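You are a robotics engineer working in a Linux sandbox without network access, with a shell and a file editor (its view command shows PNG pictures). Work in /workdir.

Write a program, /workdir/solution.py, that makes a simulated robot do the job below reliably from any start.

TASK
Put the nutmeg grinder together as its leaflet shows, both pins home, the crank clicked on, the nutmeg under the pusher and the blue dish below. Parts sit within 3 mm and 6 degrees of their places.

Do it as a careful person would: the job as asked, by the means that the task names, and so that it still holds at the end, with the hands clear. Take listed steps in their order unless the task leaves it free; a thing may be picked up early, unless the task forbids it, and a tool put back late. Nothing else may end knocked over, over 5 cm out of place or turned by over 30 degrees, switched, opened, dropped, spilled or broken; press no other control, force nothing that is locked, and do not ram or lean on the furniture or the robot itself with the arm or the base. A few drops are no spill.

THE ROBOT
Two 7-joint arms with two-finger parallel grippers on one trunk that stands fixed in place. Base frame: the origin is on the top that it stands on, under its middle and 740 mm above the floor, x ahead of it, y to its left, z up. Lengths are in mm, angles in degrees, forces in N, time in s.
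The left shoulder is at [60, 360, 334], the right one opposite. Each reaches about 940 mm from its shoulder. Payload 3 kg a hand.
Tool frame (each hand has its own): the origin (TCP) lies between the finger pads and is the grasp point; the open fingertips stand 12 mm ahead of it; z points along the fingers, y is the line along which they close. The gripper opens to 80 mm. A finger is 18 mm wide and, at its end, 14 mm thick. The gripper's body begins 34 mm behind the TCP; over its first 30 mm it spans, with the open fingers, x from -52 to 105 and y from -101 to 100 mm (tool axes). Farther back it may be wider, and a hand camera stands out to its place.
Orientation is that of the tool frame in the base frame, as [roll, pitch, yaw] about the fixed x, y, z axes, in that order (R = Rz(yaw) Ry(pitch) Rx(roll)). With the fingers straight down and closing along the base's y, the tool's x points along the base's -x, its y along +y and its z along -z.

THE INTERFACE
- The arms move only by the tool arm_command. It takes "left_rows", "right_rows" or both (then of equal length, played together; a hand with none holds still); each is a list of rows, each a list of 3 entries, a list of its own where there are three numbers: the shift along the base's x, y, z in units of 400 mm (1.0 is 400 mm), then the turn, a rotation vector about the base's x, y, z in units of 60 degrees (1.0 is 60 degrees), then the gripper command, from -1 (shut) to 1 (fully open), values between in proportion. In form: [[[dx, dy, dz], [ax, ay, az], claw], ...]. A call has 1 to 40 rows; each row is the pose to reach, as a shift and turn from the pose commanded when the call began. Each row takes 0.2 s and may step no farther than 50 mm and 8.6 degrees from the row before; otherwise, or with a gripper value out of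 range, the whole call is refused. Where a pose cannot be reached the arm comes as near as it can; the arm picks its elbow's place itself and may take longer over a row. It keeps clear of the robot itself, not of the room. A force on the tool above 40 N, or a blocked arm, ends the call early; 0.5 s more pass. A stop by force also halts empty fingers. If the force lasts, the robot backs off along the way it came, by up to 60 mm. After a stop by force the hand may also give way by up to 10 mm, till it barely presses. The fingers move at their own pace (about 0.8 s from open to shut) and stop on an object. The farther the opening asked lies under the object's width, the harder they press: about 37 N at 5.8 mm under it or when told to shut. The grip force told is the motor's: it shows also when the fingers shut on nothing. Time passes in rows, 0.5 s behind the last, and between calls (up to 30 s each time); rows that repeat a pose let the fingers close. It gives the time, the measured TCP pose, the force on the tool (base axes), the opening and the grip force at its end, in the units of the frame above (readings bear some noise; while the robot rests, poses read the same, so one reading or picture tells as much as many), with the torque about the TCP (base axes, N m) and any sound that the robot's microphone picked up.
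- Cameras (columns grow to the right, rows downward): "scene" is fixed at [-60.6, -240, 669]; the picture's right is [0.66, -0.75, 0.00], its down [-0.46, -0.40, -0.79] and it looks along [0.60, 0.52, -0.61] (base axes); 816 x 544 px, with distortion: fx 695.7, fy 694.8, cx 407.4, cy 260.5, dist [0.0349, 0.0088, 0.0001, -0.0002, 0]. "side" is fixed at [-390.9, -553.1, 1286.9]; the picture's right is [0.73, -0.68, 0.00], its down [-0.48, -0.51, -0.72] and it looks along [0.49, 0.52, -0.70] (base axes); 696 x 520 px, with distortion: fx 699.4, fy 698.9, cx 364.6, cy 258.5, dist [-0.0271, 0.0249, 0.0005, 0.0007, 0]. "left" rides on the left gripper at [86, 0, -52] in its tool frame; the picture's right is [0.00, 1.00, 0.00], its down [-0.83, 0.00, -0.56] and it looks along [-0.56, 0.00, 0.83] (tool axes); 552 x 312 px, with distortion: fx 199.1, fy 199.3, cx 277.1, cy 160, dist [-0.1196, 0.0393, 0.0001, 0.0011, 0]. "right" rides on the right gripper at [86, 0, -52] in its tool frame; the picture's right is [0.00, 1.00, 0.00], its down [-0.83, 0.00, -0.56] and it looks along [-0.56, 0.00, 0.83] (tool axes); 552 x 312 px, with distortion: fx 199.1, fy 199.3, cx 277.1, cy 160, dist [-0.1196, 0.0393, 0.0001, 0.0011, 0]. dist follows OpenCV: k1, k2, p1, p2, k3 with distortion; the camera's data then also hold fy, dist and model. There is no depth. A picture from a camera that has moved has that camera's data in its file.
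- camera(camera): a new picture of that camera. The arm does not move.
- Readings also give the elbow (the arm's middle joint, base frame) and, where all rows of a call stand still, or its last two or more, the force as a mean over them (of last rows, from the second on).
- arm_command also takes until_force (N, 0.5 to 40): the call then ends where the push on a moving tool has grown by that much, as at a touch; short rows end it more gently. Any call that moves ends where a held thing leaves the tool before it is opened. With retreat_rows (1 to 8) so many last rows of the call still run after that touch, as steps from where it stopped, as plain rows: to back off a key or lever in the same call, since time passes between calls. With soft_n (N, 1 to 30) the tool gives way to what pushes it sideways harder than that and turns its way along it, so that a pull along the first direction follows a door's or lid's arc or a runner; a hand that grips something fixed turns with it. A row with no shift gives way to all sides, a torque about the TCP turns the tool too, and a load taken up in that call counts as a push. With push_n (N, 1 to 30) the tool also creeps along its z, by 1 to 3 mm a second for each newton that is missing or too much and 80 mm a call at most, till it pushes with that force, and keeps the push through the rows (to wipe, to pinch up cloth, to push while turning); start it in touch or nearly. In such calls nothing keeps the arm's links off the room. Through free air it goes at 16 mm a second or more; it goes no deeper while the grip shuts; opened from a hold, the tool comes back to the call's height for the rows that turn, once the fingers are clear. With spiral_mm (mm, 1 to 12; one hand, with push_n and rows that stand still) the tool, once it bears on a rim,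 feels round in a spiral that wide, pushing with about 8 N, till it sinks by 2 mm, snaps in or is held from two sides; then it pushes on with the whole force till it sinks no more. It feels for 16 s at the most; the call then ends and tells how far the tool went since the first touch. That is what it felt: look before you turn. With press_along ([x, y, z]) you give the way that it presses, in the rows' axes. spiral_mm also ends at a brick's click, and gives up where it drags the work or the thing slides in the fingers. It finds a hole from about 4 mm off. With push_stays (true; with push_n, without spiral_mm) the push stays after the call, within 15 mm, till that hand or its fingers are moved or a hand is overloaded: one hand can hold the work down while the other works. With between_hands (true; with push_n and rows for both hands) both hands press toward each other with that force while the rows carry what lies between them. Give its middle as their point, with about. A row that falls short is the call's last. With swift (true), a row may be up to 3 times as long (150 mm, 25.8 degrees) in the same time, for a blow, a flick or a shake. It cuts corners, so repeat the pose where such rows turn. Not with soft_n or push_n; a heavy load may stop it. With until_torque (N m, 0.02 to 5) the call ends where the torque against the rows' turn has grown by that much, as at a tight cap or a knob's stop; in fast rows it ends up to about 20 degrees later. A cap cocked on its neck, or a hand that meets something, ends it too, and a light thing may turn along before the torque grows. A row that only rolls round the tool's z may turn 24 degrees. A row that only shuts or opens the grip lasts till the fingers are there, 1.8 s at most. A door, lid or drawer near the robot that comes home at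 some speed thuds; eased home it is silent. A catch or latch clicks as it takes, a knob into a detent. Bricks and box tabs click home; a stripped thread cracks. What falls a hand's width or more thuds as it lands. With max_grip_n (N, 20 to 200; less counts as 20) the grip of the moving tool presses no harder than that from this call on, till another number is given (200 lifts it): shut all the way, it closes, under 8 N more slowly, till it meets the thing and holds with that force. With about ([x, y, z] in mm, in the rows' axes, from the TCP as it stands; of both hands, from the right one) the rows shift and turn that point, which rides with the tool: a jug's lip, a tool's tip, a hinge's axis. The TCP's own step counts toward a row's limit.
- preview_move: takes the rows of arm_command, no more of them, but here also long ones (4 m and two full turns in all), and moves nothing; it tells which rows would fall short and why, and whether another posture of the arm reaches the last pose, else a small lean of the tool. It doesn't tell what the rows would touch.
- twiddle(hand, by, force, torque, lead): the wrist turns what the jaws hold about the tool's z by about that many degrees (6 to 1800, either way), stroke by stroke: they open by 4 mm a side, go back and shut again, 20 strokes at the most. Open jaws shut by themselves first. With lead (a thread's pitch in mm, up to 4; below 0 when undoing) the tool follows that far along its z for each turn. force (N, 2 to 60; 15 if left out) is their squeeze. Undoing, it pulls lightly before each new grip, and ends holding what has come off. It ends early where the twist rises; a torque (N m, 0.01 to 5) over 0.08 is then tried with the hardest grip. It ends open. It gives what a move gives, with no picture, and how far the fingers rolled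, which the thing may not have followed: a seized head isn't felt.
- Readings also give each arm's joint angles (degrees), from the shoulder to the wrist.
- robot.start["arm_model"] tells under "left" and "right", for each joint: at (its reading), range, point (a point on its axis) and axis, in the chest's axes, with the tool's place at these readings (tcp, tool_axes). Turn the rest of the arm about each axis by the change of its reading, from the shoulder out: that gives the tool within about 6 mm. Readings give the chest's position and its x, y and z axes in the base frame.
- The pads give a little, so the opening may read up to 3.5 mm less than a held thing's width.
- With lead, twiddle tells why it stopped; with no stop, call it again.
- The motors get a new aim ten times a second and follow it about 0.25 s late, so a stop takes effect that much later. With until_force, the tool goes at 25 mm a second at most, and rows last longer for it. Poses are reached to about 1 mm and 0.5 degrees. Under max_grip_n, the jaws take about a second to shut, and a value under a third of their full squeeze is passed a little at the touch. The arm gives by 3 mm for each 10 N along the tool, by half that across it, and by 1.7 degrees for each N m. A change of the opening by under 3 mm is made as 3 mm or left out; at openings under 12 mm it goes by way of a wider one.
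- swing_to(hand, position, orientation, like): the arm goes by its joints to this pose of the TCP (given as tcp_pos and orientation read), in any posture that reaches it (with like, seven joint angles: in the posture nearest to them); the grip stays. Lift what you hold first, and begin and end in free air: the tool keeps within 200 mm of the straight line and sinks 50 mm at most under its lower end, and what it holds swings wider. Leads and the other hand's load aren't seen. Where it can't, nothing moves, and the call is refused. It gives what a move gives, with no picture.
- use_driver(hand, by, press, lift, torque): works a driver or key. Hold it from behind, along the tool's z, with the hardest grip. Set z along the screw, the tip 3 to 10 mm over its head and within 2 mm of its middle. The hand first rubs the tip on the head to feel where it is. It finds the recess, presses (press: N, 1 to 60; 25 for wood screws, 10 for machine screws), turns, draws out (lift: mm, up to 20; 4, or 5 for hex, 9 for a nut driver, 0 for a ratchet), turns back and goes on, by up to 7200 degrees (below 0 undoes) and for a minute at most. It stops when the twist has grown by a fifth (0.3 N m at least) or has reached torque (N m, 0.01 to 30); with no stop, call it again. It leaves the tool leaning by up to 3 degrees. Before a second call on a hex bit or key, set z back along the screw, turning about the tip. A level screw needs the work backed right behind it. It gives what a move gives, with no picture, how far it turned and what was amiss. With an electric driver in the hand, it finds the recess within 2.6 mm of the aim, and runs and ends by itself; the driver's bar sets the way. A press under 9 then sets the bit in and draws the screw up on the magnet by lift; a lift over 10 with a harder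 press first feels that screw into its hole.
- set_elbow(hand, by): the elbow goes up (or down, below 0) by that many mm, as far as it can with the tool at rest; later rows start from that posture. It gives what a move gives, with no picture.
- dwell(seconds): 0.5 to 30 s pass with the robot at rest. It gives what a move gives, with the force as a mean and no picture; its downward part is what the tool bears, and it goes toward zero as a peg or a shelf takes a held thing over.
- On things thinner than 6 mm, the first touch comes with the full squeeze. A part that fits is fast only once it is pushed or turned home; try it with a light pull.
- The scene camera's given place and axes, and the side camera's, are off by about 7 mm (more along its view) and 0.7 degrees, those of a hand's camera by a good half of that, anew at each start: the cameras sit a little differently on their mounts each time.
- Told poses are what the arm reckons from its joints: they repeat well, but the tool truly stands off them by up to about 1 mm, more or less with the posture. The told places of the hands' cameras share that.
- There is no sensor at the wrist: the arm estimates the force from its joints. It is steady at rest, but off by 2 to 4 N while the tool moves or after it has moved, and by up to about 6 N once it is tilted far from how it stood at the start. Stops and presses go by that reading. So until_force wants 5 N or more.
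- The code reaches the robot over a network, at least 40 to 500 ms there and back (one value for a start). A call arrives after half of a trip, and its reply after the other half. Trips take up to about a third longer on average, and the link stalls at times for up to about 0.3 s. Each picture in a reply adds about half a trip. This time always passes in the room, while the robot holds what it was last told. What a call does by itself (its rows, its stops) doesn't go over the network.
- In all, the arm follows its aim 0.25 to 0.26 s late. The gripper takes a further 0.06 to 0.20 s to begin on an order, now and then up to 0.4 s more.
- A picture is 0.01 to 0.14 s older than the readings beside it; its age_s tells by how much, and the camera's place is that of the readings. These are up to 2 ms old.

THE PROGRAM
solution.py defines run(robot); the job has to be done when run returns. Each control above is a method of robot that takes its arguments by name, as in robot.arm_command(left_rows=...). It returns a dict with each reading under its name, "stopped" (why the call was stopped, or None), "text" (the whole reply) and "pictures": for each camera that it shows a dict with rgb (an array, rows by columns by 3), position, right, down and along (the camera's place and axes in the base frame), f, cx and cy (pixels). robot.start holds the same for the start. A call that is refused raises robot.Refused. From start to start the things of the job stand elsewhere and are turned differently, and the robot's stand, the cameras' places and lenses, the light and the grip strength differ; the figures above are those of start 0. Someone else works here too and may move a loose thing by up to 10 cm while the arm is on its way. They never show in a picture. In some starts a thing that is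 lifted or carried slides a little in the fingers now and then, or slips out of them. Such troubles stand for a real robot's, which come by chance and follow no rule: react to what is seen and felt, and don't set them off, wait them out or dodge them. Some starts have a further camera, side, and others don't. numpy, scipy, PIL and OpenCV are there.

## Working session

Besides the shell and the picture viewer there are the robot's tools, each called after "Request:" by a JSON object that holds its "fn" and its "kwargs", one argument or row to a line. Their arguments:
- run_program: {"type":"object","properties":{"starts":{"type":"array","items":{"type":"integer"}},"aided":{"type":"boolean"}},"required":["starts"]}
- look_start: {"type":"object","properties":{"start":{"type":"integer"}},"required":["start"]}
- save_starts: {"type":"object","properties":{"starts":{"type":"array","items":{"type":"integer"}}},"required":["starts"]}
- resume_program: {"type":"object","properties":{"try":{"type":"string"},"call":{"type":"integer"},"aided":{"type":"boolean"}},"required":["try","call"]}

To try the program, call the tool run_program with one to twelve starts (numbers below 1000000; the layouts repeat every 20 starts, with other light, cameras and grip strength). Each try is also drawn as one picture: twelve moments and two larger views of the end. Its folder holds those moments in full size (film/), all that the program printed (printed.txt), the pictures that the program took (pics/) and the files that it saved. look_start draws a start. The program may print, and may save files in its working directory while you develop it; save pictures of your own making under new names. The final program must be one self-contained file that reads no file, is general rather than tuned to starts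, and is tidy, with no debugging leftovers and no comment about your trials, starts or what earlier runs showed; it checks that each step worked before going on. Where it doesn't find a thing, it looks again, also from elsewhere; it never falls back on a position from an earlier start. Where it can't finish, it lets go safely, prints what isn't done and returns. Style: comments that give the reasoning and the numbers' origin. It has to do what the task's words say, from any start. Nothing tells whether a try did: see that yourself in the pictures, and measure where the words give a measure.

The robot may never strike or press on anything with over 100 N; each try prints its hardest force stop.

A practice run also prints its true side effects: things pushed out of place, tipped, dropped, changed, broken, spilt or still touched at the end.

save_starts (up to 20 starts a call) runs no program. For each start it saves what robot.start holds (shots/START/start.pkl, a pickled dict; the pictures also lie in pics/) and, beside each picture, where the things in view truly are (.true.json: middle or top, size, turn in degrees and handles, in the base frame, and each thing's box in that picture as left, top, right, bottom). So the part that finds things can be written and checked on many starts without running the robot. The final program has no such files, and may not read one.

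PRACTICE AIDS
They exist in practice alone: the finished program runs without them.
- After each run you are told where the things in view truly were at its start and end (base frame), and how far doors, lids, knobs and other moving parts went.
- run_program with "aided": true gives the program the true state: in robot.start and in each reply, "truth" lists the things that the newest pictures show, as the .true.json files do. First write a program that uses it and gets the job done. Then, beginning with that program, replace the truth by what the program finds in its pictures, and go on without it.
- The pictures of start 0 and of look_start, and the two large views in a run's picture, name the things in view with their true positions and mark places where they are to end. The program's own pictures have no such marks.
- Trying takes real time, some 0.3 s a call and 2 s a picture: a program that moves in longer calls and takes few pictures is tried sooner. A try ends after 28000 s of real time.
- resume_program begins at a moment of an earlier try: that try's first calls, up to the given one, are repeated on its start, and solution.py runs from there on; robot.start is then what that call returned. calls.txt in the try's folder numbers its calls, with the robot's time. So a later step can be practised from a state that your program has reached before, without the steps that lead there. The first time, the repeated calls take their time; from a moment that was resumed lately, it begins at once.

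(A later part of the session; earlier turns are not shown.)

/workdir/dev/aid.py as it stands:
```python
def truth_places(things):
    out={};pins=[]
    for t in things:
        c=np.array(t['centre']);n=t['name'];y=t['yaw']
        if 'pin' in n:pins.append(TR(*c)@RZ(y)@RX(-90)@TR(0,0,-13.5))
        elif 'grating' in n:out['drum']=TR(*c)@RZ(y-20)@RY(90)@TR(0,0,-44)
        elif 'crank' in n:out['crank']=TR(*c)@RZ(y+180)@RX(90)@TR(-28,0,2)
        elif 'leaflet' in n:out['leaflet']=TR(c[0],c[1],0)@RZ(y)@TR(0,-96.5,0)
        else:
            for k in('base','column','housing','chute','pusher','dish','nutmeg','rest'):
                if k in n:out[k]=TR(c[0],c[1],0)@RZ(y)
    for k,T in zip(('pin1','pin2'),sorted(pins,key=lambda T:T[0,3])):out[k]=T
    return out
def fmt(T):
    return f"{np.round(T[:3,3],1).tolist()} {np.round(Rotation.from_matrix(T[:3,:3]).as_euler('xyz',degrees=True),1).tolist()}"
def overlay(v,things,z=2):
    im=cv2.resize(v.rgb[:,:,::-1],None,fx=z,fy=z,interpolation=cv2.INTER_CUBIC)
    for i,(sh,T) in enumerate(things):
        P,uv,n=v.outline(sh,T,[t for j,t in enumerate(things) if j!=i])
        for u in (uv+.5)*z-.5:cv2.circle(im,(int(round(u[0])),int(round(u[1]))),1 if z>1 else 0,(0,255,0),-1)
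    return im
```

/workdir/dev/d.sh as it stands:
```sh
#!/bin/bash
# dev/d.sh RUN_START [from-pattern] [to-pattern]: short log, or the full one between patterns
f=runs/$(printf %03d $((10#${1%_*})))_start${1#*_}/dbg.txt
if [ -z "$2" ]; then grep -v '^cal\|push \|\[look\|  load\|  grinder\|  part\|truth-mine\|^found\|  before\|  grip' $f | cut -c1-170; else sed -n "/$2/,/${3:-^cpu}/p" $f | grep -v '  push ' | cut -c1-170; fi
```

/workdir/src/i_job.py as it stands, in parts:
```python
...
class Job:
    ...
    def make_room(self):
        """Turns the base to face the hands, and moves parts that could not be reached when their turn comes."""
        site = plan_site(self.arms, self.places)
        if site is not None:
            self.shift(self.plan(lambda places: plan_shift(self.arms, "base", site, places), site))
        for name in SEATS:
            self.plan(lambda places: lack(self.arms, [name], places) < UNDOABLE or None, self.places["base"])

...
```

```bash
cd /workdir; sed -i 's/lack(self.arms, \[name\], places) < UNDOABLE or None/True if lack(self.arms, [name], places) < UNDOABLE else None/' src/i_job.py; dev/d.sh 040_5; echo; dev/d.sh 040_2; echo; dev/d.sh 040_7
```

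```text
   elbow left [-37.  -4.  36.  -0.   8.   2.  -9.] 7.8
   elbow left [-21.  -1.  20.  -0.   4.   1.  -4.] 9.0
   elbow left [-26.  -3.  26.   1.  13.  -6.  -9.] 23.0
   elbow left [-14.  -1.  14.   1.   6.  -3.  -5.] 24.1
   elbow left [-16.  -1.  16.   1.   7.  -4.  -5.] 24.9
   elbow left [-16.  -1.  16.   1.   7.  -4.  -5.] 25.8
   elbow left [-29.   3.  29.  -1. -10.   5.   7.] 49.1
   elbow left [-10.   0.  10.  -0.  -3.   1.   2.] 50.4
   elbow left [-18.   1.  18.  -1.  -7.   3.   6.] 53.5
   elbow left [-18.   1.  18.  -1.  -7.   3.   6.] 54.4
   elbow right [-15.   1.  17.   2. -19.  -4.  11.] 84.3
   elbow right [-15.   1.  17.   2. -19.  -4.  11.] 85.2
   elbow right [-17.   2.  21.   3. -23.  -9.  12.] 88.7
   elbow right [-17.   2.  21.   3. -23.  -9.  12.] 89.5
   elbow right [-19.   2.  23.   3. -23. -11.  11.] 91.3
   elbow right [-4.  0.  6.  0. -4. -3.  1.] 92.5
cpu 21

   elbow left [-27.  -2.  26.  -0.   5.   1.  -6.] 6.8
   elbow left [-27.  -2.  26.  -0.   5.   1.  -6.] 7.7
   elbow left [-36.  -6.  37.   2.  20.  -9. -15.] 22.1
   elbow left [-9. -0.  9.  1.  4. -2. -3.] 23.6
   elbow left [-16.   2.  17.  -0.  -8.   1.   8.] 46.8
   elbow left [-16.   2.  17.  -0.  -8.   1.   8.] 47.8
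   elbow right [-15.   1.  17.  -1. -13.   2.   8.] 69.3
   elbow right [-15.   1.  17.  -1. -12.   2.   8.] 70.2
   elbow right [-18.   3.  25.   2. -20. -11.   6.] 84.2
   elbow right [-11.   1.  14.   1. -11.  -6.   3.] 85.4
take base left 5.6 0 [390.9, 324.0, 32.0] [180.0, -20.0, -131.5] -> [351.0, 327.0, 32.0] [-180.0, -20.0, 90.1]
  down [385.0, 326.0, 0.1] [-0.1, -0.1, 0.1] [ -0.9  -0.4 -15.9]
  stands [ 0.8 -1.2  0.  -0.  -0.  -0. ] 0.7
take column left 8.0 0 [198.9, 375.2, 70.0] [-180.0, -60.0, -179.4] -> [351.8, 325.8, 86.0] [-180.0, -60.0, -179.9]
  peck 0 True 0.1 [0.2 0.2] [-1.1  1.4  0.4]
done column 0.5784437333616711 [0.9 0.3] 177.8
take pin1 left 5.5 0 [463.9, 128.9, 27.0] [180.0, -50.0, 92.4] -> [352.0, 286.6, 37.0] [-180.0, -50.0, 90.0]
   elbow left [-17.   2.  18.  -1.  -7.   4.   6.] 181.7
   elbow left [-17.   2.  18.  -1.  -7.   4.   6.] 182.6
   elbow left [-18.   2.  20.  -1. -11.   6.   7.] 184.4
   elbow left [-10.   1.  11.  -1.  -6.   3.   4.] 185.6
  peck 0 True 48.7 [-0.3 -0. ] [-1.5 -0.5 -0.7]
  peck 1 True 48.5 [0.5 0.1] [-1.3 -0.6 -1.3]
  peck 2 True 48.9 [-0.8 -0.6] [-1.8 -0.3 -0.8]
  peck 3 True 48.7 [0.  0.1] [-1.1 -0.9 -1.7]
  peck 4 True 48.6 [-1.  -1.2] [-0.5 -1.1 -1.8]
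  peck 5 True 48.7 [-0.5  0.1] [ 0.5 -0.5 -1.5]
  peck 6 True 48.6 [ 0.9 -1. ] [ 0.1 -0.2 -0.7]
  peck 7 True 48.7 [1.  1.4] [ 0.  0. -1.]
  peck 8 True 48.9 [-1.8 -0.7] [-0.2 -0.1 -2.3]
  peck 9 True 48.5 [-0.4  1.6] [ 0.  -1.6 -1.6]
  peck 10 True 48.8 [-0.7 -2.3] [-0.8 -1.5 -1.8]
  peck 11 True 48.9 [-1.8  1.2] [-1.3 -1.9 -1.7]
  peck 12 True 48.7 [ 1.1 -0.8] [ 0.3 -1.6 -0.9]
TROUBLE pin1 the pin1 does not go in 192
   elbow left [-18.  -1.  18.   1.   8.  -5.  -6.] 305.4
   elbow left [-18.  -1.  18.   1.   8.  -5.  -6.] 306.4
   elbow left [-15.  -1.  15.   0.   6.  -2.  -5.] 310.4
   elbow left [-15.  -1.  15.   0.   6.  -2.  -5.] 311.4
  still housing 0.6 1423
  still pin2 0.55 557
  still drum 0.58 904
  still crank 0.63 573
  still chute 0.75 754
  still nutmeg 0.8 80
  still pusher 0.61 627
  still dish 0.52 688
   elbow left [-28.   3.  29.  -1.  -9.   5.   7.] 319.1
   elbow left [-16.   1.  16.  -1.  -5.   3.   4.] 320.3
   elbow left [-17.   2.  18.  -1.  -9.   6.   6.] 322.3
   elbow left [-1. -0.  1.  0. -1. -0.  1.] 323.6
  down [464.0, 145.4, 20.1] [-89.9, 0.1, 3.2] [-0.4 -0.6 -0.3]
  stands [ 1.3  0.1 -0.   0.   0.  -0.5] 0.51
take pin1 left 5.5 0 [465.3, 129.0, 27.0] [180.0, -50.0, 92.5] -> [352.0, 286.5, 37.0] [-180.0, -50.0, 90.3]
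  peck 0 True 0.3 [-0.8  0.4] [-1.8 -1.9 -1.6]
  pushed left 0.3 8.9
done pin1 0.6627486659891029 [0.8 1.3] 397.8
take housing left 7.4 0 [173.6, 231.5, 79.0] [-180.0, -55.0, 173.7] -> [350.7, 326.3, 151.9] [179.7, -54.6, -90.0]
   elbow left [ 25.  -2. -26.   1.  -5.  -5.   4.] 422.7
   elbow left [ 25.  -2. -26.   1.  -5.  -5.   4.] 423.7
  peck 0 True 22.0 [-0.5  0.7] [-1.   0.3  0.4]
  peck 1 True 23.4 [ 1.3 -0.3] [0.1 0.8 1.2]
  peck 2 True 23.4 [-0.7  0.1] [0.2 1.6 0.8]
  peck 3 True 21.4 [-0.2  1.9] [-0.7  0.4 -1. ]
  peck 4 True 22.8 [ 0.2 -1.2] [-0.3  0.9  0.9]
  peck 5 True 23.4 [0.6 0.6] [-0.1  1.3  0.3]
  peck 6 True 23.6 [ 0.9 -1.7] [0.9 0.4 0. ]
  peck 7 True 23.4 [1.6 1.1] [0.8 0.8 0.5]
  peck 8 True 23.4 [-1.4 -1.3] [0.7 0.3 1.5]
  peck 9 True 23.3 [0.6 1.6] [0.6 0.6 1. ]
  peck 10 True 23.2 [-0.2 -1.7] [-0.2  0.4  0.3]
  peck 11 True 23.4 [-1.3  0.5] [1.7 0.7 0.4]
  peck 12 True 23.2 [ 1.7 -2.1] [ 1.  -0.1  1.2]
TROUBLE housing the housing does not go in 373
  still pin2 0.35 683
  still drum 0.57 796
  still crank 0.6 688
  still chute 0.75 754
  still nutmeg 0.8 80
  still pusher 0.6 627
  still dish 0.56 688
  down [173.4, 230.4, 0.5] [-0.1, 0.2, -96.6] [ 0.1  0.5 -0.4]
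  stands [ 0.2  1.5  0.  -0.  -0.  -0.3] 0.65
take housing left 7.5 0 [174.0, 233.2, 79.0] [-180.0, -55.0, 173.5] -> [350.6, 327.0, 151.9] [179.7, -54.6, -90.2]
  peck 0 True 23.2 [-0.3 -0.7] [0.9 1.4 1.4]
  peck 1 True 23.5 [ 1.9 -0. ] [0.6 0.2 0.9]
  peck 2 True 23.7 [-1.1 -0.6] [0.1 0.3 0.9]
  peck 3 True 23.6 [0.8 0.2] [0.7 1.  1.2]
  peck 4 True 23.6 [-0.4 -0.9] [0.9 0.9 1.3]
  peck 5 True 23.5 [-0.3  0.6] [0.7 1.1 0.9]
  peck 6 True 23.5 [ 0.7 -1.4] [-0.1  1.   0.7]
  peck 7 True 23.5 [1.6 0.5] [-0.2 -0.2  0.3]
  peck 8 True 23.5 [-0.9 -1. ] [-0.7 -0.3  0.6]
  peck 9 False -3.6 [0.1 1.9] [ 0.6 -0.4 -0.2]
done housing 0.15113592847573673 [0. 0.] 659.1
   # 502 left hand would fall short: row 7 (row 7: the arm would meet the robot's body; short by 15.0 mm and 118.0 degrees; another posture of the arm reaches the last po
take pin2 left 5.6 8 [413.8, 127.1, 27.0] [-180.0, -55.0, 92.3] -> [352.0, 317.8, 91.0] [-179.7, -55.4, 84.2]
   elbow left [-17.   1.  18.  -0.  -6.   2.   5.] 666.9
   elbow left [-17.   1.  18.  -0.  -6.   2.   5.] 667.8
   elbow left [-20.   3.  21.  -1. -11.   7.   8.] 670.0
   elbow left [-13.   1.  14.  -1.  -7.   4.   5.] 671.1
   elbow left [-12.   1.  13.  -1.  -6.   4.   4.] 682.0
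   elbow left [-12.   1.  13.  -1.  -6.   4.   4.] 682.9
TROUBLE pin2 the grinder is not where it was 520
   elbow left [-16.  -1.  16.   1.   7.  -4.  -5.] 705.6
   elbow left [-16.  -1.  16.   1.   7.  -4.  -5.] 706.5
  still drum 0.58 906
  still crank 0.65 573
  still chute 0.75 754
  still nutmeg 0.78 80
  still pusher 0.61 629
  still dish 0.53 688
refound base [379.7, 336.3, 0.2] [-0.0, 0.1, -8.3] was [390.1, 361.2, 0.0] [0.0, 0.0, -5.2]
   elbow left [-28.   5.  28.  -2. -14.  10.  10.] 722.1
   elbow left [-3. -0.  3. -0. -2.  1.  1.] 723.6
  down [413.9, 145.1, 19.0] [-89.9, -0.0, 2.4] [-0.8 -0.4 -0.8]
  stands [ 1.1  0.4 -0.   0.  -0.  -0.2] 0.5
take pin2 left 5.6 8 [416.0, 127.5, 27.0] [-180.0, -55.0, 92.4] -> [339.5, 295.0, 91.4] [-179.5, -55.4, 81.0]
  peck 0 False 0.0 [0.2 0.1] [ 0.9 -1.5 -0.4]
  pushed left 8.5 0.2
done pin2 0.6223482986214239 [0.7 0.8] 820.1
   # 617 left hand would fall short: row 5, 6, 7 (row 5: joint 7 at its end (1 is at the shoulder); short by 17.0 mm and 152.0 degrees; another posture of the arm reaches
   # 618 left hand would fall short: row 5, 6, 7 (row 5: joint 7 at its end (1 is at the shoulder); short by 7.0 mm and 162.0 degrees; another posture of the arm reaches 
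take drum left 8.0 19 [564.2, 177.9, 40.0] [-180.0, -35.0, -178.2] -> [389.2, 335.0, 127.3] [-179.8, -34.9, 172.1]
   elbow left [ 15.   2. -18.  -1.  11.   3.  -7.] 832.9
   elbow left [ 5.  0. -6.  0.  4.  0. -2.] 834.1
TROUBLE drum the grinder is not where it was 635
  still crank 0.52 629
  still chute 0.7 754
  still nutmeg 0.79 80
  still pusher 0.59 629
  still dish 0.45 672
   elbow left [-11.   1.  12.   0.  -8.  -1.   6.] 884.9
   elbow left [-11.   1.  12.   0.  -8.  -1.   6.] 885.9
  down [582.2, 178.7, 41.0] [-77.1, 89.8, 105.1] [-0.9 -0.7  1. ]
  stands [ 0.4  0.3 -0.  -0.  -0.   0.4] 0.57
take drum left 8.0 19 [565.0, 178.6, 40.0] [-180.0, -35.0, -177.6] -> [390.0, 335.3, 127.3] [-179.8, -34.9, 172.1]
TROUBLE drum the grinder is not where it was 677
  still crank 0.61 712
  still chute 0.65 743
  still nutmeg 0.77 112
  still pusher 0.63 651
  still dish 0.49 628
   elbow left [-18.   2.  20.   0. -13.  -1.   9.] 945.2
   elbow left [-10.   1.  11.   0.  -7.  -1.   5.] 946.4
  down [582.0, 178.8, 40.9] [-103.1, 89.8, 79.4] [-0.2 -1.   0.5]
  stands [ 1.7  2.1 -0.   0.  -0.   0.3] 0.58
take drum left 8.0 19 [566.9, 180.5, 40.0] [-180.0, -35.0, -177.5] -> [389.6, 334.7, 127.3] [-179.8, -34.9, 172.1]
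TROUBLE drum the grinder is not where it was 718
   elbow left [-32.  -5.  32.   2.  16.  -8. -12.] 992.4
   elbow left [-23.  -2.  23.   1.  10.  -6.  -8.] 993.6
   elbow left [-19.  -2.  19.   0.   7.  -2.  -7.] 997.5
   elbow left [-19.  -2.  19.   1.   7.  -2.  -7.] 998.4
   elbow left [-19.  -1.  18.  -0.   6.   0.  -7.] 1001.0
   elbow left [-19.  -1.  18.  -0.   6.   0.  -7.] 1002.0
  still crank 0.51 631
  still chute 0.69 754
  still nutmeg 0.8 80
  still pusher 0.59 627
  still dish 0.47 670
   elbow left [-20.   3.  23.   0. -15.  -1.  10.] 1009.1
   elbow left [-12.   1.  14.   0.  -9.  -1.   6.] 1010.2
   elbow left [-12.   1.  14.   0.  -9.  -1.   6.] 1011.8
   elbow left [-12.   1.  14.   0.  -9.  -1.   6.] 1012.8
  down [583.7, 181.7, 38.3] [51.5, 89.7, -125.9] [-0.8  0.1  1.8]
   elbow left [-11.   1.  14.   0.  -9.  -1.   6.] 1021.1
   elbow left [-11.   1.  14.   0.  -9.  -1.   6.] 1022.1
  stands [-0.2  0.1 -0.   0.  -0.  -0. ] 0.55
take drum left 8.0 19 [566.7, 180.7, 40.0] [-180.0, -35.0, -177.3] -> [389.7, 334.8, 127.3] [-179.8, -34.9, 172.2]
   elbow left [-11.   1.  14.   0.  -9.  -1.   6.] 1024.0
   elbow left [-11.   1.  14.   0.  -9.  -1.   6.] 1025.0
   elbow left [-12.   1.  14.   0.  -9.  -1.   6.] 1036.5
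   elbow left [-12.   1.  14.   0.  -9.  -1.   6.] 1037.5
TROUBLE drum the grinder is not where it was 769
   elbow left [-24.   2.  27.  -1.  -6.   2.   5.] 1053.5
   elbow left [-24.   2.  27.  -0.  -6.   2.   5.] 1054.5
  still crank 0.61 700
  still chute 0.64 753
  still nutmeg 0.81 112
  still pusher 0.61 651
  still dish 0.48 628
   elbow left [-19.   2.  22.   0. -14.  -1.  10.] 1078.3
   elbow left [-12.   1.  14.   0.  -9.  -1.   6.] 1079.4
   elbow left [-12.   1.  14.   0.  -9.  -1.   6.] 1081.0
   elbow left [-12.   1.  14.   0.  -9.  -1.   6.] 1082.0
  down [584.8, 181.0, 38.5] [146.5, 89.9, -30.4] [-0.1 -1.3  0.8]
   elbow left [-11.   1.  13.   0.  -8.  -1.   6.] 1090.2
   elbow left [-11.   1.  13.   0.  -8.  -1.   6.] 1091.2
  stands [ 1.   0.1 -0.  -0.  -0.  -0.1] 0.58
take drum left 8.0 19 [568.1, 180.7, 40.0] [-180.0, -35.0, -177.1] -> [390.0, 335.3, 127.3] [-179.8, -34.9, 172.0]
   elbow left [-11.   1.  13.   0.  -9.  -1.   6.] 1093.1
   elbow left [-11.   1.  13.   0.  -9.  -1.   6.] 1094.1
   elbow left [-12.   1.  14.   0.  -9.  -1.   6.] 1105.5
   elbow left [-12.   1.  14.   0.  -9.  -1.   6.] 1106.4
TROUBLE drum the grinder is not where it was 814
cpu 53

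   elbow left [-27.  -2.  27.  -0.   5.   1.  -6.] 7.2
   elbow left [-27.  -2.  27.  -0.   5.   1.  -6.] 8.3
   elbow left [-36.  -6.  37.   2.  20.  -9. -15.] 23.6
   elbow left [-10.  -1.   9.   1.   4.  -2.  -3.] 25.2
   elbow left [-26.  -2.  21.   0.   7.   0.  -6.] 68.6
   elbow left [-25.  -2.  21.   0.   7.   0.  -6.] 69.7
   elbow right [-12.   1.  14.   0. -20.  -1.  12.] 97.3
   elbow right [-12.   1.  14.   1. -20.  -1.  12.] 98.4
   elbow right [-21.   4.  25.  -1. -35.   2.  21.] 101.7
   elbow right [-15.   2.  18.   0. -24.   0.  14.] 103.0
   elbow right [-19.   3.  23.  -1. -31.   1.  18.] 104.9
   elbow right [-13.   1.  16.   0. -21.   0.  13.] 106.1
take chute left 8.0 0 [405.1, 262.9, 32.0] [180.0, -10.0, 174.7] -> [555.0, 413.0, 32.0] [180.0, -10.0, 135.0]
   elbow left [-31.   2.  27.  -0. -17.   1.  12.] 144.3
   elbow left [-31.   2.  27.  -0. -17.   1.  12.] 145.3
   stop: arm_command stopped in row 4 (left hand): the held thing left the tool; the commanded pose is now the measured one
TROUBLE making room the chute slipped out of the fingers 63
   elbow left [-43.  -5.  42.  -1.  10.   3. -11.] 150.2
   elbow left [-30.  -2.  29.  -0.   6.   2.  -7.] 151.6
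   elbow left [-33.  -5.  34.   2.  18.  -8. -13.] 167.8
   elbow left [-26.  -3.  26.   1.  13.  -6. -10.] 169.1
   elbow left [-28.  -4.  28.   2.  14.  -7. -10.] 170.1
   elbow left [-15.  -1.  15.   1.   7.  -4.  -5.] 171.4
  still column 0.49 791
  still pin1 0.53 637
  still housing 0.61 1158
  still pin2 0.54 528
  still drum 0.5 791
  still crank 0.63 765
  still nutmeg 0.72 154
  still pusher 0.49 631
  still dish 0.5 625
refound base [480.2, 383.2, -0.1] [-0.0, -0.2, -11.1] was [425.2, 375.5, -0.0] [0.0, -0.0, -9.9]
refound chute [450.5, 281.8, -0.0] [0.4, -0.6, 73.7] was [478.8, 303.1, 52.7] [-1.2, 1.6, 68.0]
take chute left 6.8 0 [450.6, 281.4, 32.0] [179.3, -15.4, 163.9] -> [480.0, 252.0, 32.0] [180.0, -15.0, 90.0]
  down [480.4, 251.9, 0.9] [0.0, -0.1, -0.0] [-1.   1.6 -1. ]
  stands [ 0.2 -0.6  0.   0.   0.   0. ] 0.62
cpu 38
```

View /workdir/runs/040_start5/film.png

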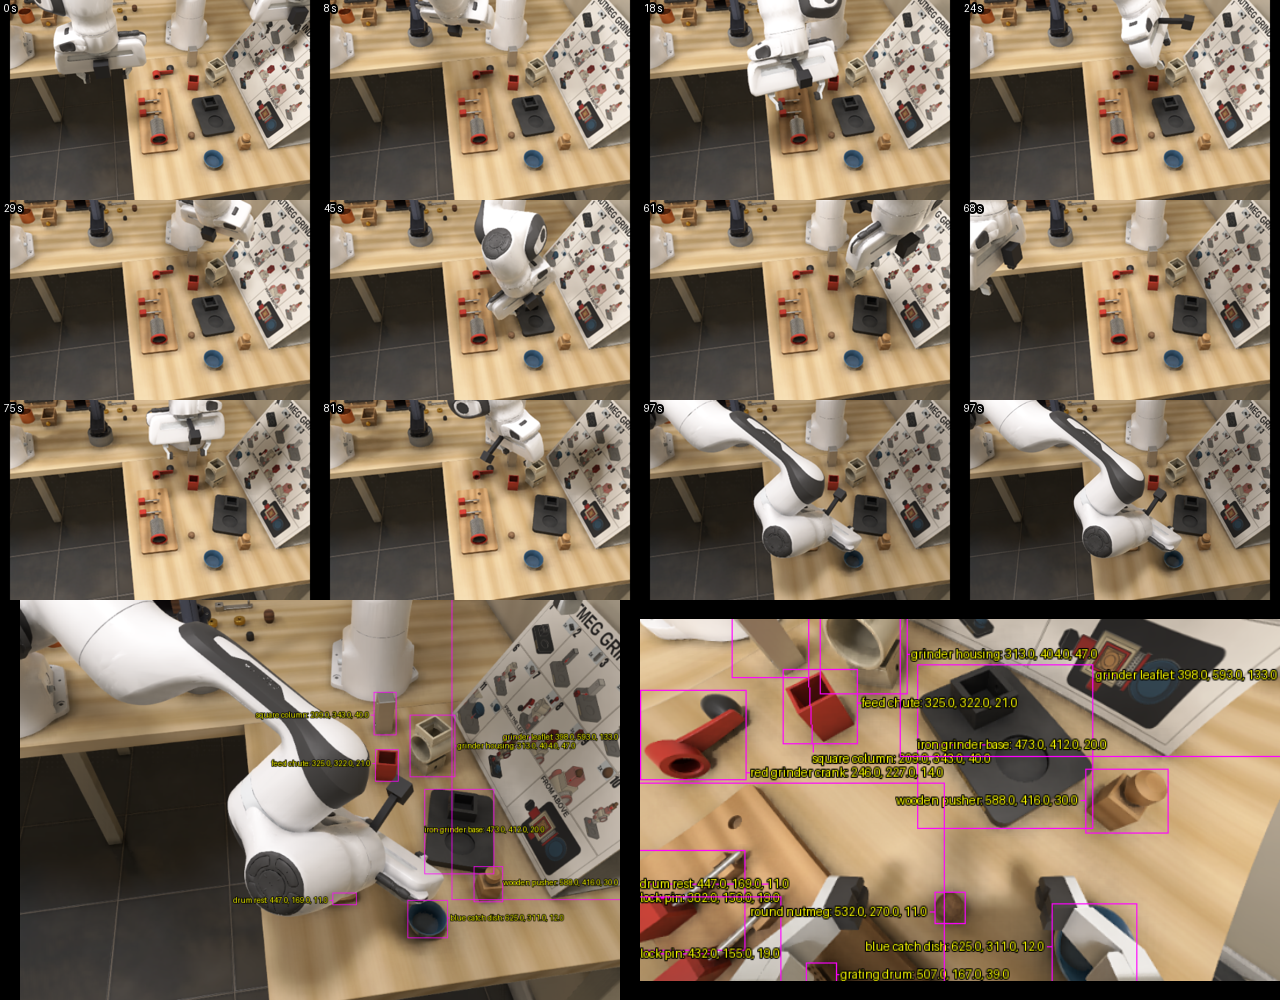

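```bash
cd /workdir; grep '^cal' runs/040_start2/dbg.txt | cut -c1-330; dev/d.sh 040_2 '^take pin1' 'TROUBLE pin1' | grep -v elbow | head -50; dev/d.sh 040_2 '^take housing' 'peck 0' | grep -v elbow
```

```text
cal [array([ 2.65, -1.13,  5.27, -0.23, -0.19, -0.13]), array([0., 0., 0., 0., 0., 0.])] {'base': 0.71, 'dish': 0.56, 'chute': 0.75}
cal [array([ 2.91, -1.31,  4.88, -0.25, -0.22, -0.09]), array([0., 0., 0., 0., 0., 0.])] {'base': 0.7, 'dish': 0.56, 'chute': 0.75, 'crank': 0.68, 'housing': 0.59, 'pin1': 0.58, 'pin2': 0.56, 'drum': 0.62, 'column': 0.56, 'pusher': 0.61, 'nutmeg': 0.8}
cal [array([ 2.96, -1.4 ,  4.86, -0.26, -0.23, -0.1 ]), array([0., 0., 0., 0., 0., 0.])] {'base': 0.7, 'dish': 0.56, 'chute': 0.75, 'crank': 0.67, 'housing': 0.59, 'pin1': 0.59, 'pin2': 0.56, 'drum': 0.62, 'column': 0.56, 'pusher': 0.61, 'nutmeg': 0.8, 'rest': 0.62}
cal [array([ 2.71, -1.55,  4.73, -0.27, -0.2 , -0.08]), array([0., 0., 0., 0., 0., 0.])] {'base': 0.7, 'dish': 0.56, 'chute': 0.74, 'crank': 0.65, 'housing': 0.59, 'pin1': 0.57, 'pin2': 0.54, 'drum': 0.62, 'column': 0.54, 'pusher': 0.61, 'nutmeg': 0.78, 'rest': 0.62}
cal [array([ 2.75, -1.76,  4.67, -0.29, -0.2 , -0.08]), array([ 0.54, -0.69,  0.13, -0.23, -0.03, -0.3 ])] {'base': 0.7, 'dish': 0.56, 'chute': 0.74, 'crank': 0.65, 'housing': 0.59, 'pin1': 0.56, 'pin2': 0.54, 'drum': 0.59, 'column': 0.53, 'pusher': 0.61, 'nutmeg': 0.78, 'rest': 0.61}
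cal [array([ 2.66, -1.63,  4.68, -0.29, -0.19, -0.08]), array([ 1.73, -0.31,  0.07, -0.13, -0.14, -0.27])] {'base': 0.69, 'dish': 0.56, 'chute': 0.74, 'crank': 0.65, 'housing': 0.59, 'pin1': 0.56, 'pin2': 0.54, 'drum': 0.6, 'column': 0.53, 'pusher': 0.58, 'nutmeg': 0.78, 'rest': 0.61}
cal [array([ 2.62, -1.7 ,  4.64, -0.29, -0.19, -0.08]), array([ 2.1 , -0.24, -0.04, -0.13, -0.19, -0.25])] {'base': 0.69, 'dish': 0.55, 'chute': 0.74, 'crank': 0.63, 'housing': 0.58, 'pin1': 0.56, 'pin2': 0.54, 'drum': 0.6, 'column': 0.53, 'pusher': 0.58, 'nutmeg': 0.76, 'rest': 0.61}
take pin1 left 5.5 0 [463.9, 128.9, 27.0] [180.0, -50.0, 92.4] -> [352.0, 286.6, 37.0] [-180.0, -50.0, 90.0]
  [look 22 call 104 t 186]
  before [ 0.1 -0.1 -0.   0.   0.   0.6] 0.49 112
  grip 17.4 [-0.6  0.1  0.4]
  [look 23 call 113 t 196]
  load pin1 [-0.1  0.5  0.3 -0.8 -0.1  0.4] 0.56 89 loose [-1.3  0.3  1.1 -1.3  0.7  0.5] 0.6 17.4
     truth-mine [-0.6 -0.6 -0.1] truth in tool [13.1  0.1 28.7]
  [look 24 call 115 t 200]
  load pin1 [-0.1  0.4  0.2 -0.5 -0.   0.3] 0.64 90 loose [-1.3  0.3  1.  -0.9  0.9  0.2] 0.68 17.4
     truth-mine [-0.2 -0.6  0.2] truth in tool [13.2  0.4 28.4]
  grinder [ 0.2 -0.1  0.   0.   0.   0. ] 0.7 425
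     truth-mine base [-1.2 -1.1 -0. ]
  [look 25 call 118 t 203]
  load pin1 [ 0.1  0.4  0.1 -0.6  0.   0.3] 0.44 88 loose [ -1.4   0.3   1.9  -1.1 -10.    0.3] 0.64 17.2
     truth-mine [-0.6 -0.7 -4.2] truth in tool [10.   0.1 31.1]
  grinder [ 0.1 -0.   0.   0.   0.  -0. ] 0.69 430
     truth-mine base [-1.3 -1.  -0. ]
  [look 26 call 121 t 205]
  load pin1 [ 0.2  0.5  0.3 -0.7 -0.   0.3] 0.42 89 loose [-1.   0.3  2.  -1.4 -7.7  0.4] 0.52 17.2
     truth-mine [-0.3 -1.  -3.7] truth in tool [10.3  0.5 30.8]
  grinder [ 0.2  0.2  0.   0.   0.  -0. ] 0.71 426
     truth-mine base [-1.4 -1.2 -0. ]
  [look 27 call 124 t 208]
  load pin1 [ 0.2  0.4  0.2 -0.6  0.   0.3] 0.44 89 loose [-1.2  0.2  1.8 -1.1 -9.3  0.3] 0.58 17.2
     truth-mine [ 0.1 -0.6 -4. ] truth in tool [10.4  0.7 31.1]
  grinder [-0.3 -0.1  0.   0.   0.  -0. ] 0.71 429
     truth-mine base [-1.1 -1.2 -0. ]
  peck 0 True 48.7 [-0.3 -0. ] [-1.5 -0.5 -0.7]
  [look 28 call 131 t 215]
  load pin1 [ 0.2  0.   0.3 -0.1 -0.   0. ] 0.41 93 loose [-0.9  0.2  1.9 -1.3 -7.5  0.4] 0.53 17.2
     truth-mine [ 0.  -1.1 -4. ] truth in tool [10.  -0.  30.8]
  grinder [ 0.1  0.   0.   0.   0.  -0. ] 0.71 426
     truth-mine base [-1.2 -1.2 -0. ]
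  peck 1 True 48.5 [0.5 0.1] [-1.3 -0.6 -1.3]
  peck 2 True 48.9 [-0.8 -0.6] [-1.8 -0.3 -0.8]
  peck 3 True 48.7 [0.  0.1] [-1.1 -0.9 -1.7]
  peck 4 True 48.6 [-1.  -1.2] [-0.5 -1.1 -1.8]
  [look 29 call 150 t 237]
  load pin1 [ 0.1  0.3  0.2 -0.5 -0.   0.2] 0.51 89 loose [ -1.1   0.2   1.7  -0.9 -10.3   0.3] 0.64 17.2
     truth-mine [-0.4 -0.5 -3.9] truth in tool [10.3  0.1 31.2]
  grinder [-0.1 -0.1  0.   0.   0.   0. ] 0.7 428
     truth-mine base [-1.1 -1.1 -0. ]
  peck 5 True 48.7 [-0.5  0.1] [ 0.5 -0.5 -1.5]
  peck 6 True 48.6 [ 0.9 -1. ] [ 0.1 -0.2 -0.7]
  peck 7 True 48.7 [1.  1.4] [ 0.  0. -1.]
  peck 8 True 48.9 [-1.8 -0.7] [-0.2 -0.1 -2.3]
  [look 30 call 169 t 258]
  load pin1 [ 0.1  0.4  0.3 -0.6 -0.   0.3] 0.49 88 loose [-1.1  0.2  1.9 -1.1 -9.4  0.3] 0.62 17.2
     truth-mine [ 0.1 -0.7 -4.1] truth in tool [10.1  0.7 31.2]
  grinder [0.1 0.1 0.  0.  0.  0. ] 0.69 427
take housing left 7.4 0 [173.6, 231.5, 79.0] [-180.0, -55.0, 173.7] -> [350.7, 326.3, 151.9] [179.7, -54.6, -90.0]
  [look 48 call 281 t 405]
  before [ 0.2  0.2  0.  -0.  -0.   0. ] 0.66 254
  grip 53.9 [ 0.  -1.2 -1.3]
  [look 49 call 290 t 416]
  load housing [ 0.3  0.5 -0.3  0.1 -0.   0.2] 0.54 178 loose [ 0.6  0.5 -0.7  0.3 -0.8  0.4] 0.56 53.9
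     truth-mine [-0.2 -0.   0.4] truth in tool [-25.7  -0.3  18.7]
  [look 50 call 294 t 424]
  load housing [ 0.4  0.2 -0.1  0.1 -0.1  0.2] 0.53 178 loose [ 0.7  0.2 -0.3  0.4 -1.   0.5] 0.57 53.9
     truth-mine [ 0.1 -1.2  0.5] truth in tool [-25.   -0.7  19.5]
  grinder [-0.6 -0.2 -0.   0.   0.  -0.3] 0.74 15
     truth-mine base [-0.6 -0.7 -0. ]
  part column [0. 0. 0. 0. 0. 0.] 0.0 0
     truth-mine column [-0.8 -1.  -0.4]
  [look 51 call 297 t 426]
  load housing [ 0.7  0.1  0.1  0.1 -0.2  0.2] 0.51 179 loose [ 1.2  0.1 -0.1  0.3 -1.   0.4] 0.55 53.9
     truth-mine [-0.6 -0.2 -0.1] truth in tool [-25.8  -0.   19.3]
  grinder [ 0.1 -0.   0.   0.  -0.  -0.2] 0.85 63
     truth-mine base [-0.7 -0.7 -0. ]
  part column [0. 0. 0. 0. 0. 0.] 0.0 0
     truth-mine column [-0.8 -1.1 -0.4]
  [look 52 call 300 t 429]
  load housing [ 0.4  0.1  0.   0.1 -0.1  0.2] 0.52 178 loose [ 0.7  0.1 -0.1  0.3 -1.   0.5] 0.55 53.9
     truth-mine [-0.3 -0.9  0.3] truth in tool [-25.4  -0.3  19.6]
  grinder [ 0.1  0.3  0.  -0.  -0.  -0.5] 0.84 62
     truth-mine base [-0.8 -1.  -0. ]
  part column [0. 0. 0. 0. 0. 0.] 0.0 0
     truth-mine column [-0.9 -1.7 -0.4]
  [look 53 call 303 t 432]
  load housing [ 0.6 -0.   0.   0.1 -0.1  0.1] 0.52 178 loose [ 1.  -0.  -0.1  0.4 -1.   0.3] 0.56 53.9
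     truth-mine [-0.4 -0.6  0.4] truth in tool [-25.2  -0.3  19.3]
  grinder [ 0.3  0.7  0.  -0.  -0.  -0. ] 0.84 62
     truth-mine base [-1.1 -1.7 -0. ]
  part column [0. 0. 0. 0. 0. 0.] 0.0 0
     truth-mine column [-1.3 -2.4 -0.4]
  peck 0 True 22.0 [-0.5  0.7] [-1.   0.3  0.4]
take housing left 7.5 0 [174.0, 233.2, 79.0] [-180.0, -55.0, 173.5] -> [350.6, 327.0, 151.9] [179.7, -54.6, -90.2]
  [look 67 call 402 t 552]
  before [ 0.  -0.1  0.  -0.   0.  -0.1] 0.64 255
  grip 53.9 [1.2 1.3 0.2]
  [look 68 call 410 t 563]
  load housing [ 0.2  0.1 -0.4  0.2 -0.1  0.1] 0.61 176 loose [ 0.3  0.1 -0.8  0.2 -1.   0.1] 0.65 53.9
     truth-mine [-0.6 -1.  -0.8] truth in tool [-26.8  -0.6  18.9]
  [look 69 call 413 t 569]
  load housing [ 0.3 -0.5 -0.2  0.  -0.2  0. ] 0.53 176 loose [ 0.4 -0.5 -0.3  0.1 -1.1 -0. ] 0.55 53.9
     truth-mine [ 0.4 -0.5 -0.2] truth in tool [-26.2  -0.5  18.9]
  grinder [ 0.4  0.5  0.  -0.  -0.  -0.5] 0.77 32
     truth-mine base [-1.5 -2.  -0. ]
  part column [0. 0. 0. 0. 0. 0.] 0.0 0
     truth-mine column [-0.7 -2.5 -0.4]
  [look 70 call 416 t 572]
  load housing [ 0.2 -0.3 -0.1  0.1 -0.2  0.1] 0.55 175 loose [ 0.3 -0.3 -0.2  0.2 -1.   0.1] 0.58 53.9
     truth-mine [ 0.7 -1.1  0.1] truth in tool [-25.7  -0.7  19.3]
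  grinder [ 0.4  2.  -0.  -0.  -0.  -0.7] 0.81 61
     truth-mine base [-2. -4. -0.]
  part column [0. 0. 0. 0. 0. 0.] 0.0 0
     truth-mine column [-1.1 -4.9 -0.4]
  [look 71 call 419 t 574]
  load housing [ 0.4 -0.3 -0.2  0.1 -0.2  0.1] 0.54 175 loose [ 0.6 -0.3 -0.4  0.2 -1.1  0.1] 0.58 53.9
     truth-mine [ 0.7 -0.2 -0.2] truth in tool [-26.3  -0.7  18.6]
  grinder [ 0.1  2.1 -0.  -0.  -0.  -0.3] 0.78 62
     truth-mine base [-2.1 -6.1 -0. ]
  part column [0. 0. 0. 0. 0. 0.] 0.0 0
     truth-mine column [-1.3 -7.2 -0.4]
  [look 72 call 422 t 577]
  load housing [ 0.3 -0.2  0.   0.2 -0.2  0.1] 0.57 175 loose [ 0.4 -0.2  0.   0.3 -1.1  0.1] 0.59 53.9
     truth-mine [ 0.4 -1.1 -0.6] truth in tool [-26.2  -0.3  19.8]
  grinder [ 0.1  0.6 -0.  -0.  -0.  -0.5] 0.77 62
     truth-mine base [-2.2 -6.7 -0. ]
  part column [0. 0. 0. 0. 0. 0.] 0.0 0
     truth-mine column [-1.4 -8.1 -0.4]
  [look 73 call 425 t 579]
  load housing [ 0.3 -0.4 -0.2  0.2 -0.2  0. ] 0.57 175 loose [ 0.5 -0.4 -0.4  0.1 -1.   0. ] 0.6 53.9
     truth-mine [-0.1 -0.8  0.4] truth in tool [-25.5   0.   18.8]
  grinder [ 0.6  2.2 -0.  -0.  -0.  -0.6] 0.76 61
     truth-mine base [-2.9 -8.9 -0. ]
  part column [0. 0. 0. 0. 0. 0.] 0.0 0
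     truth-mine column [ -2.1 -10.6  -0.4]
  [look 74 call 428 t 582]
  load housing [ 0.3 -0.3 -0.1  0.1 -0.2  0.1] 0.55 175 loose [ 0.5 -0.3 -0.3  0.2 -1.1  0.1] 0.59 53.9
     truth-mine [-0.2 -0.7 -0.1] truth in tool [-25.9   0.2  19.1]
  grinder [ 0.3  2.5 -0.  -0.  -0.  -0.4] 0.74 62
     truth-mine base [ -3.3 -11.3  -0. ]
  part column [0. 0. 0. 0. 0. 0.] 0.0 0
     truth-mine column [ -2.5 -13.3  -0.4]
  peck 0 True 23.2 [-0.3 -0.7] [0.9 1.4 1.4]
```

```bash
cd /workdir; python3 dev/lg.py 040_2 51,73,24,25 1.7
```

```text
(no output)
```

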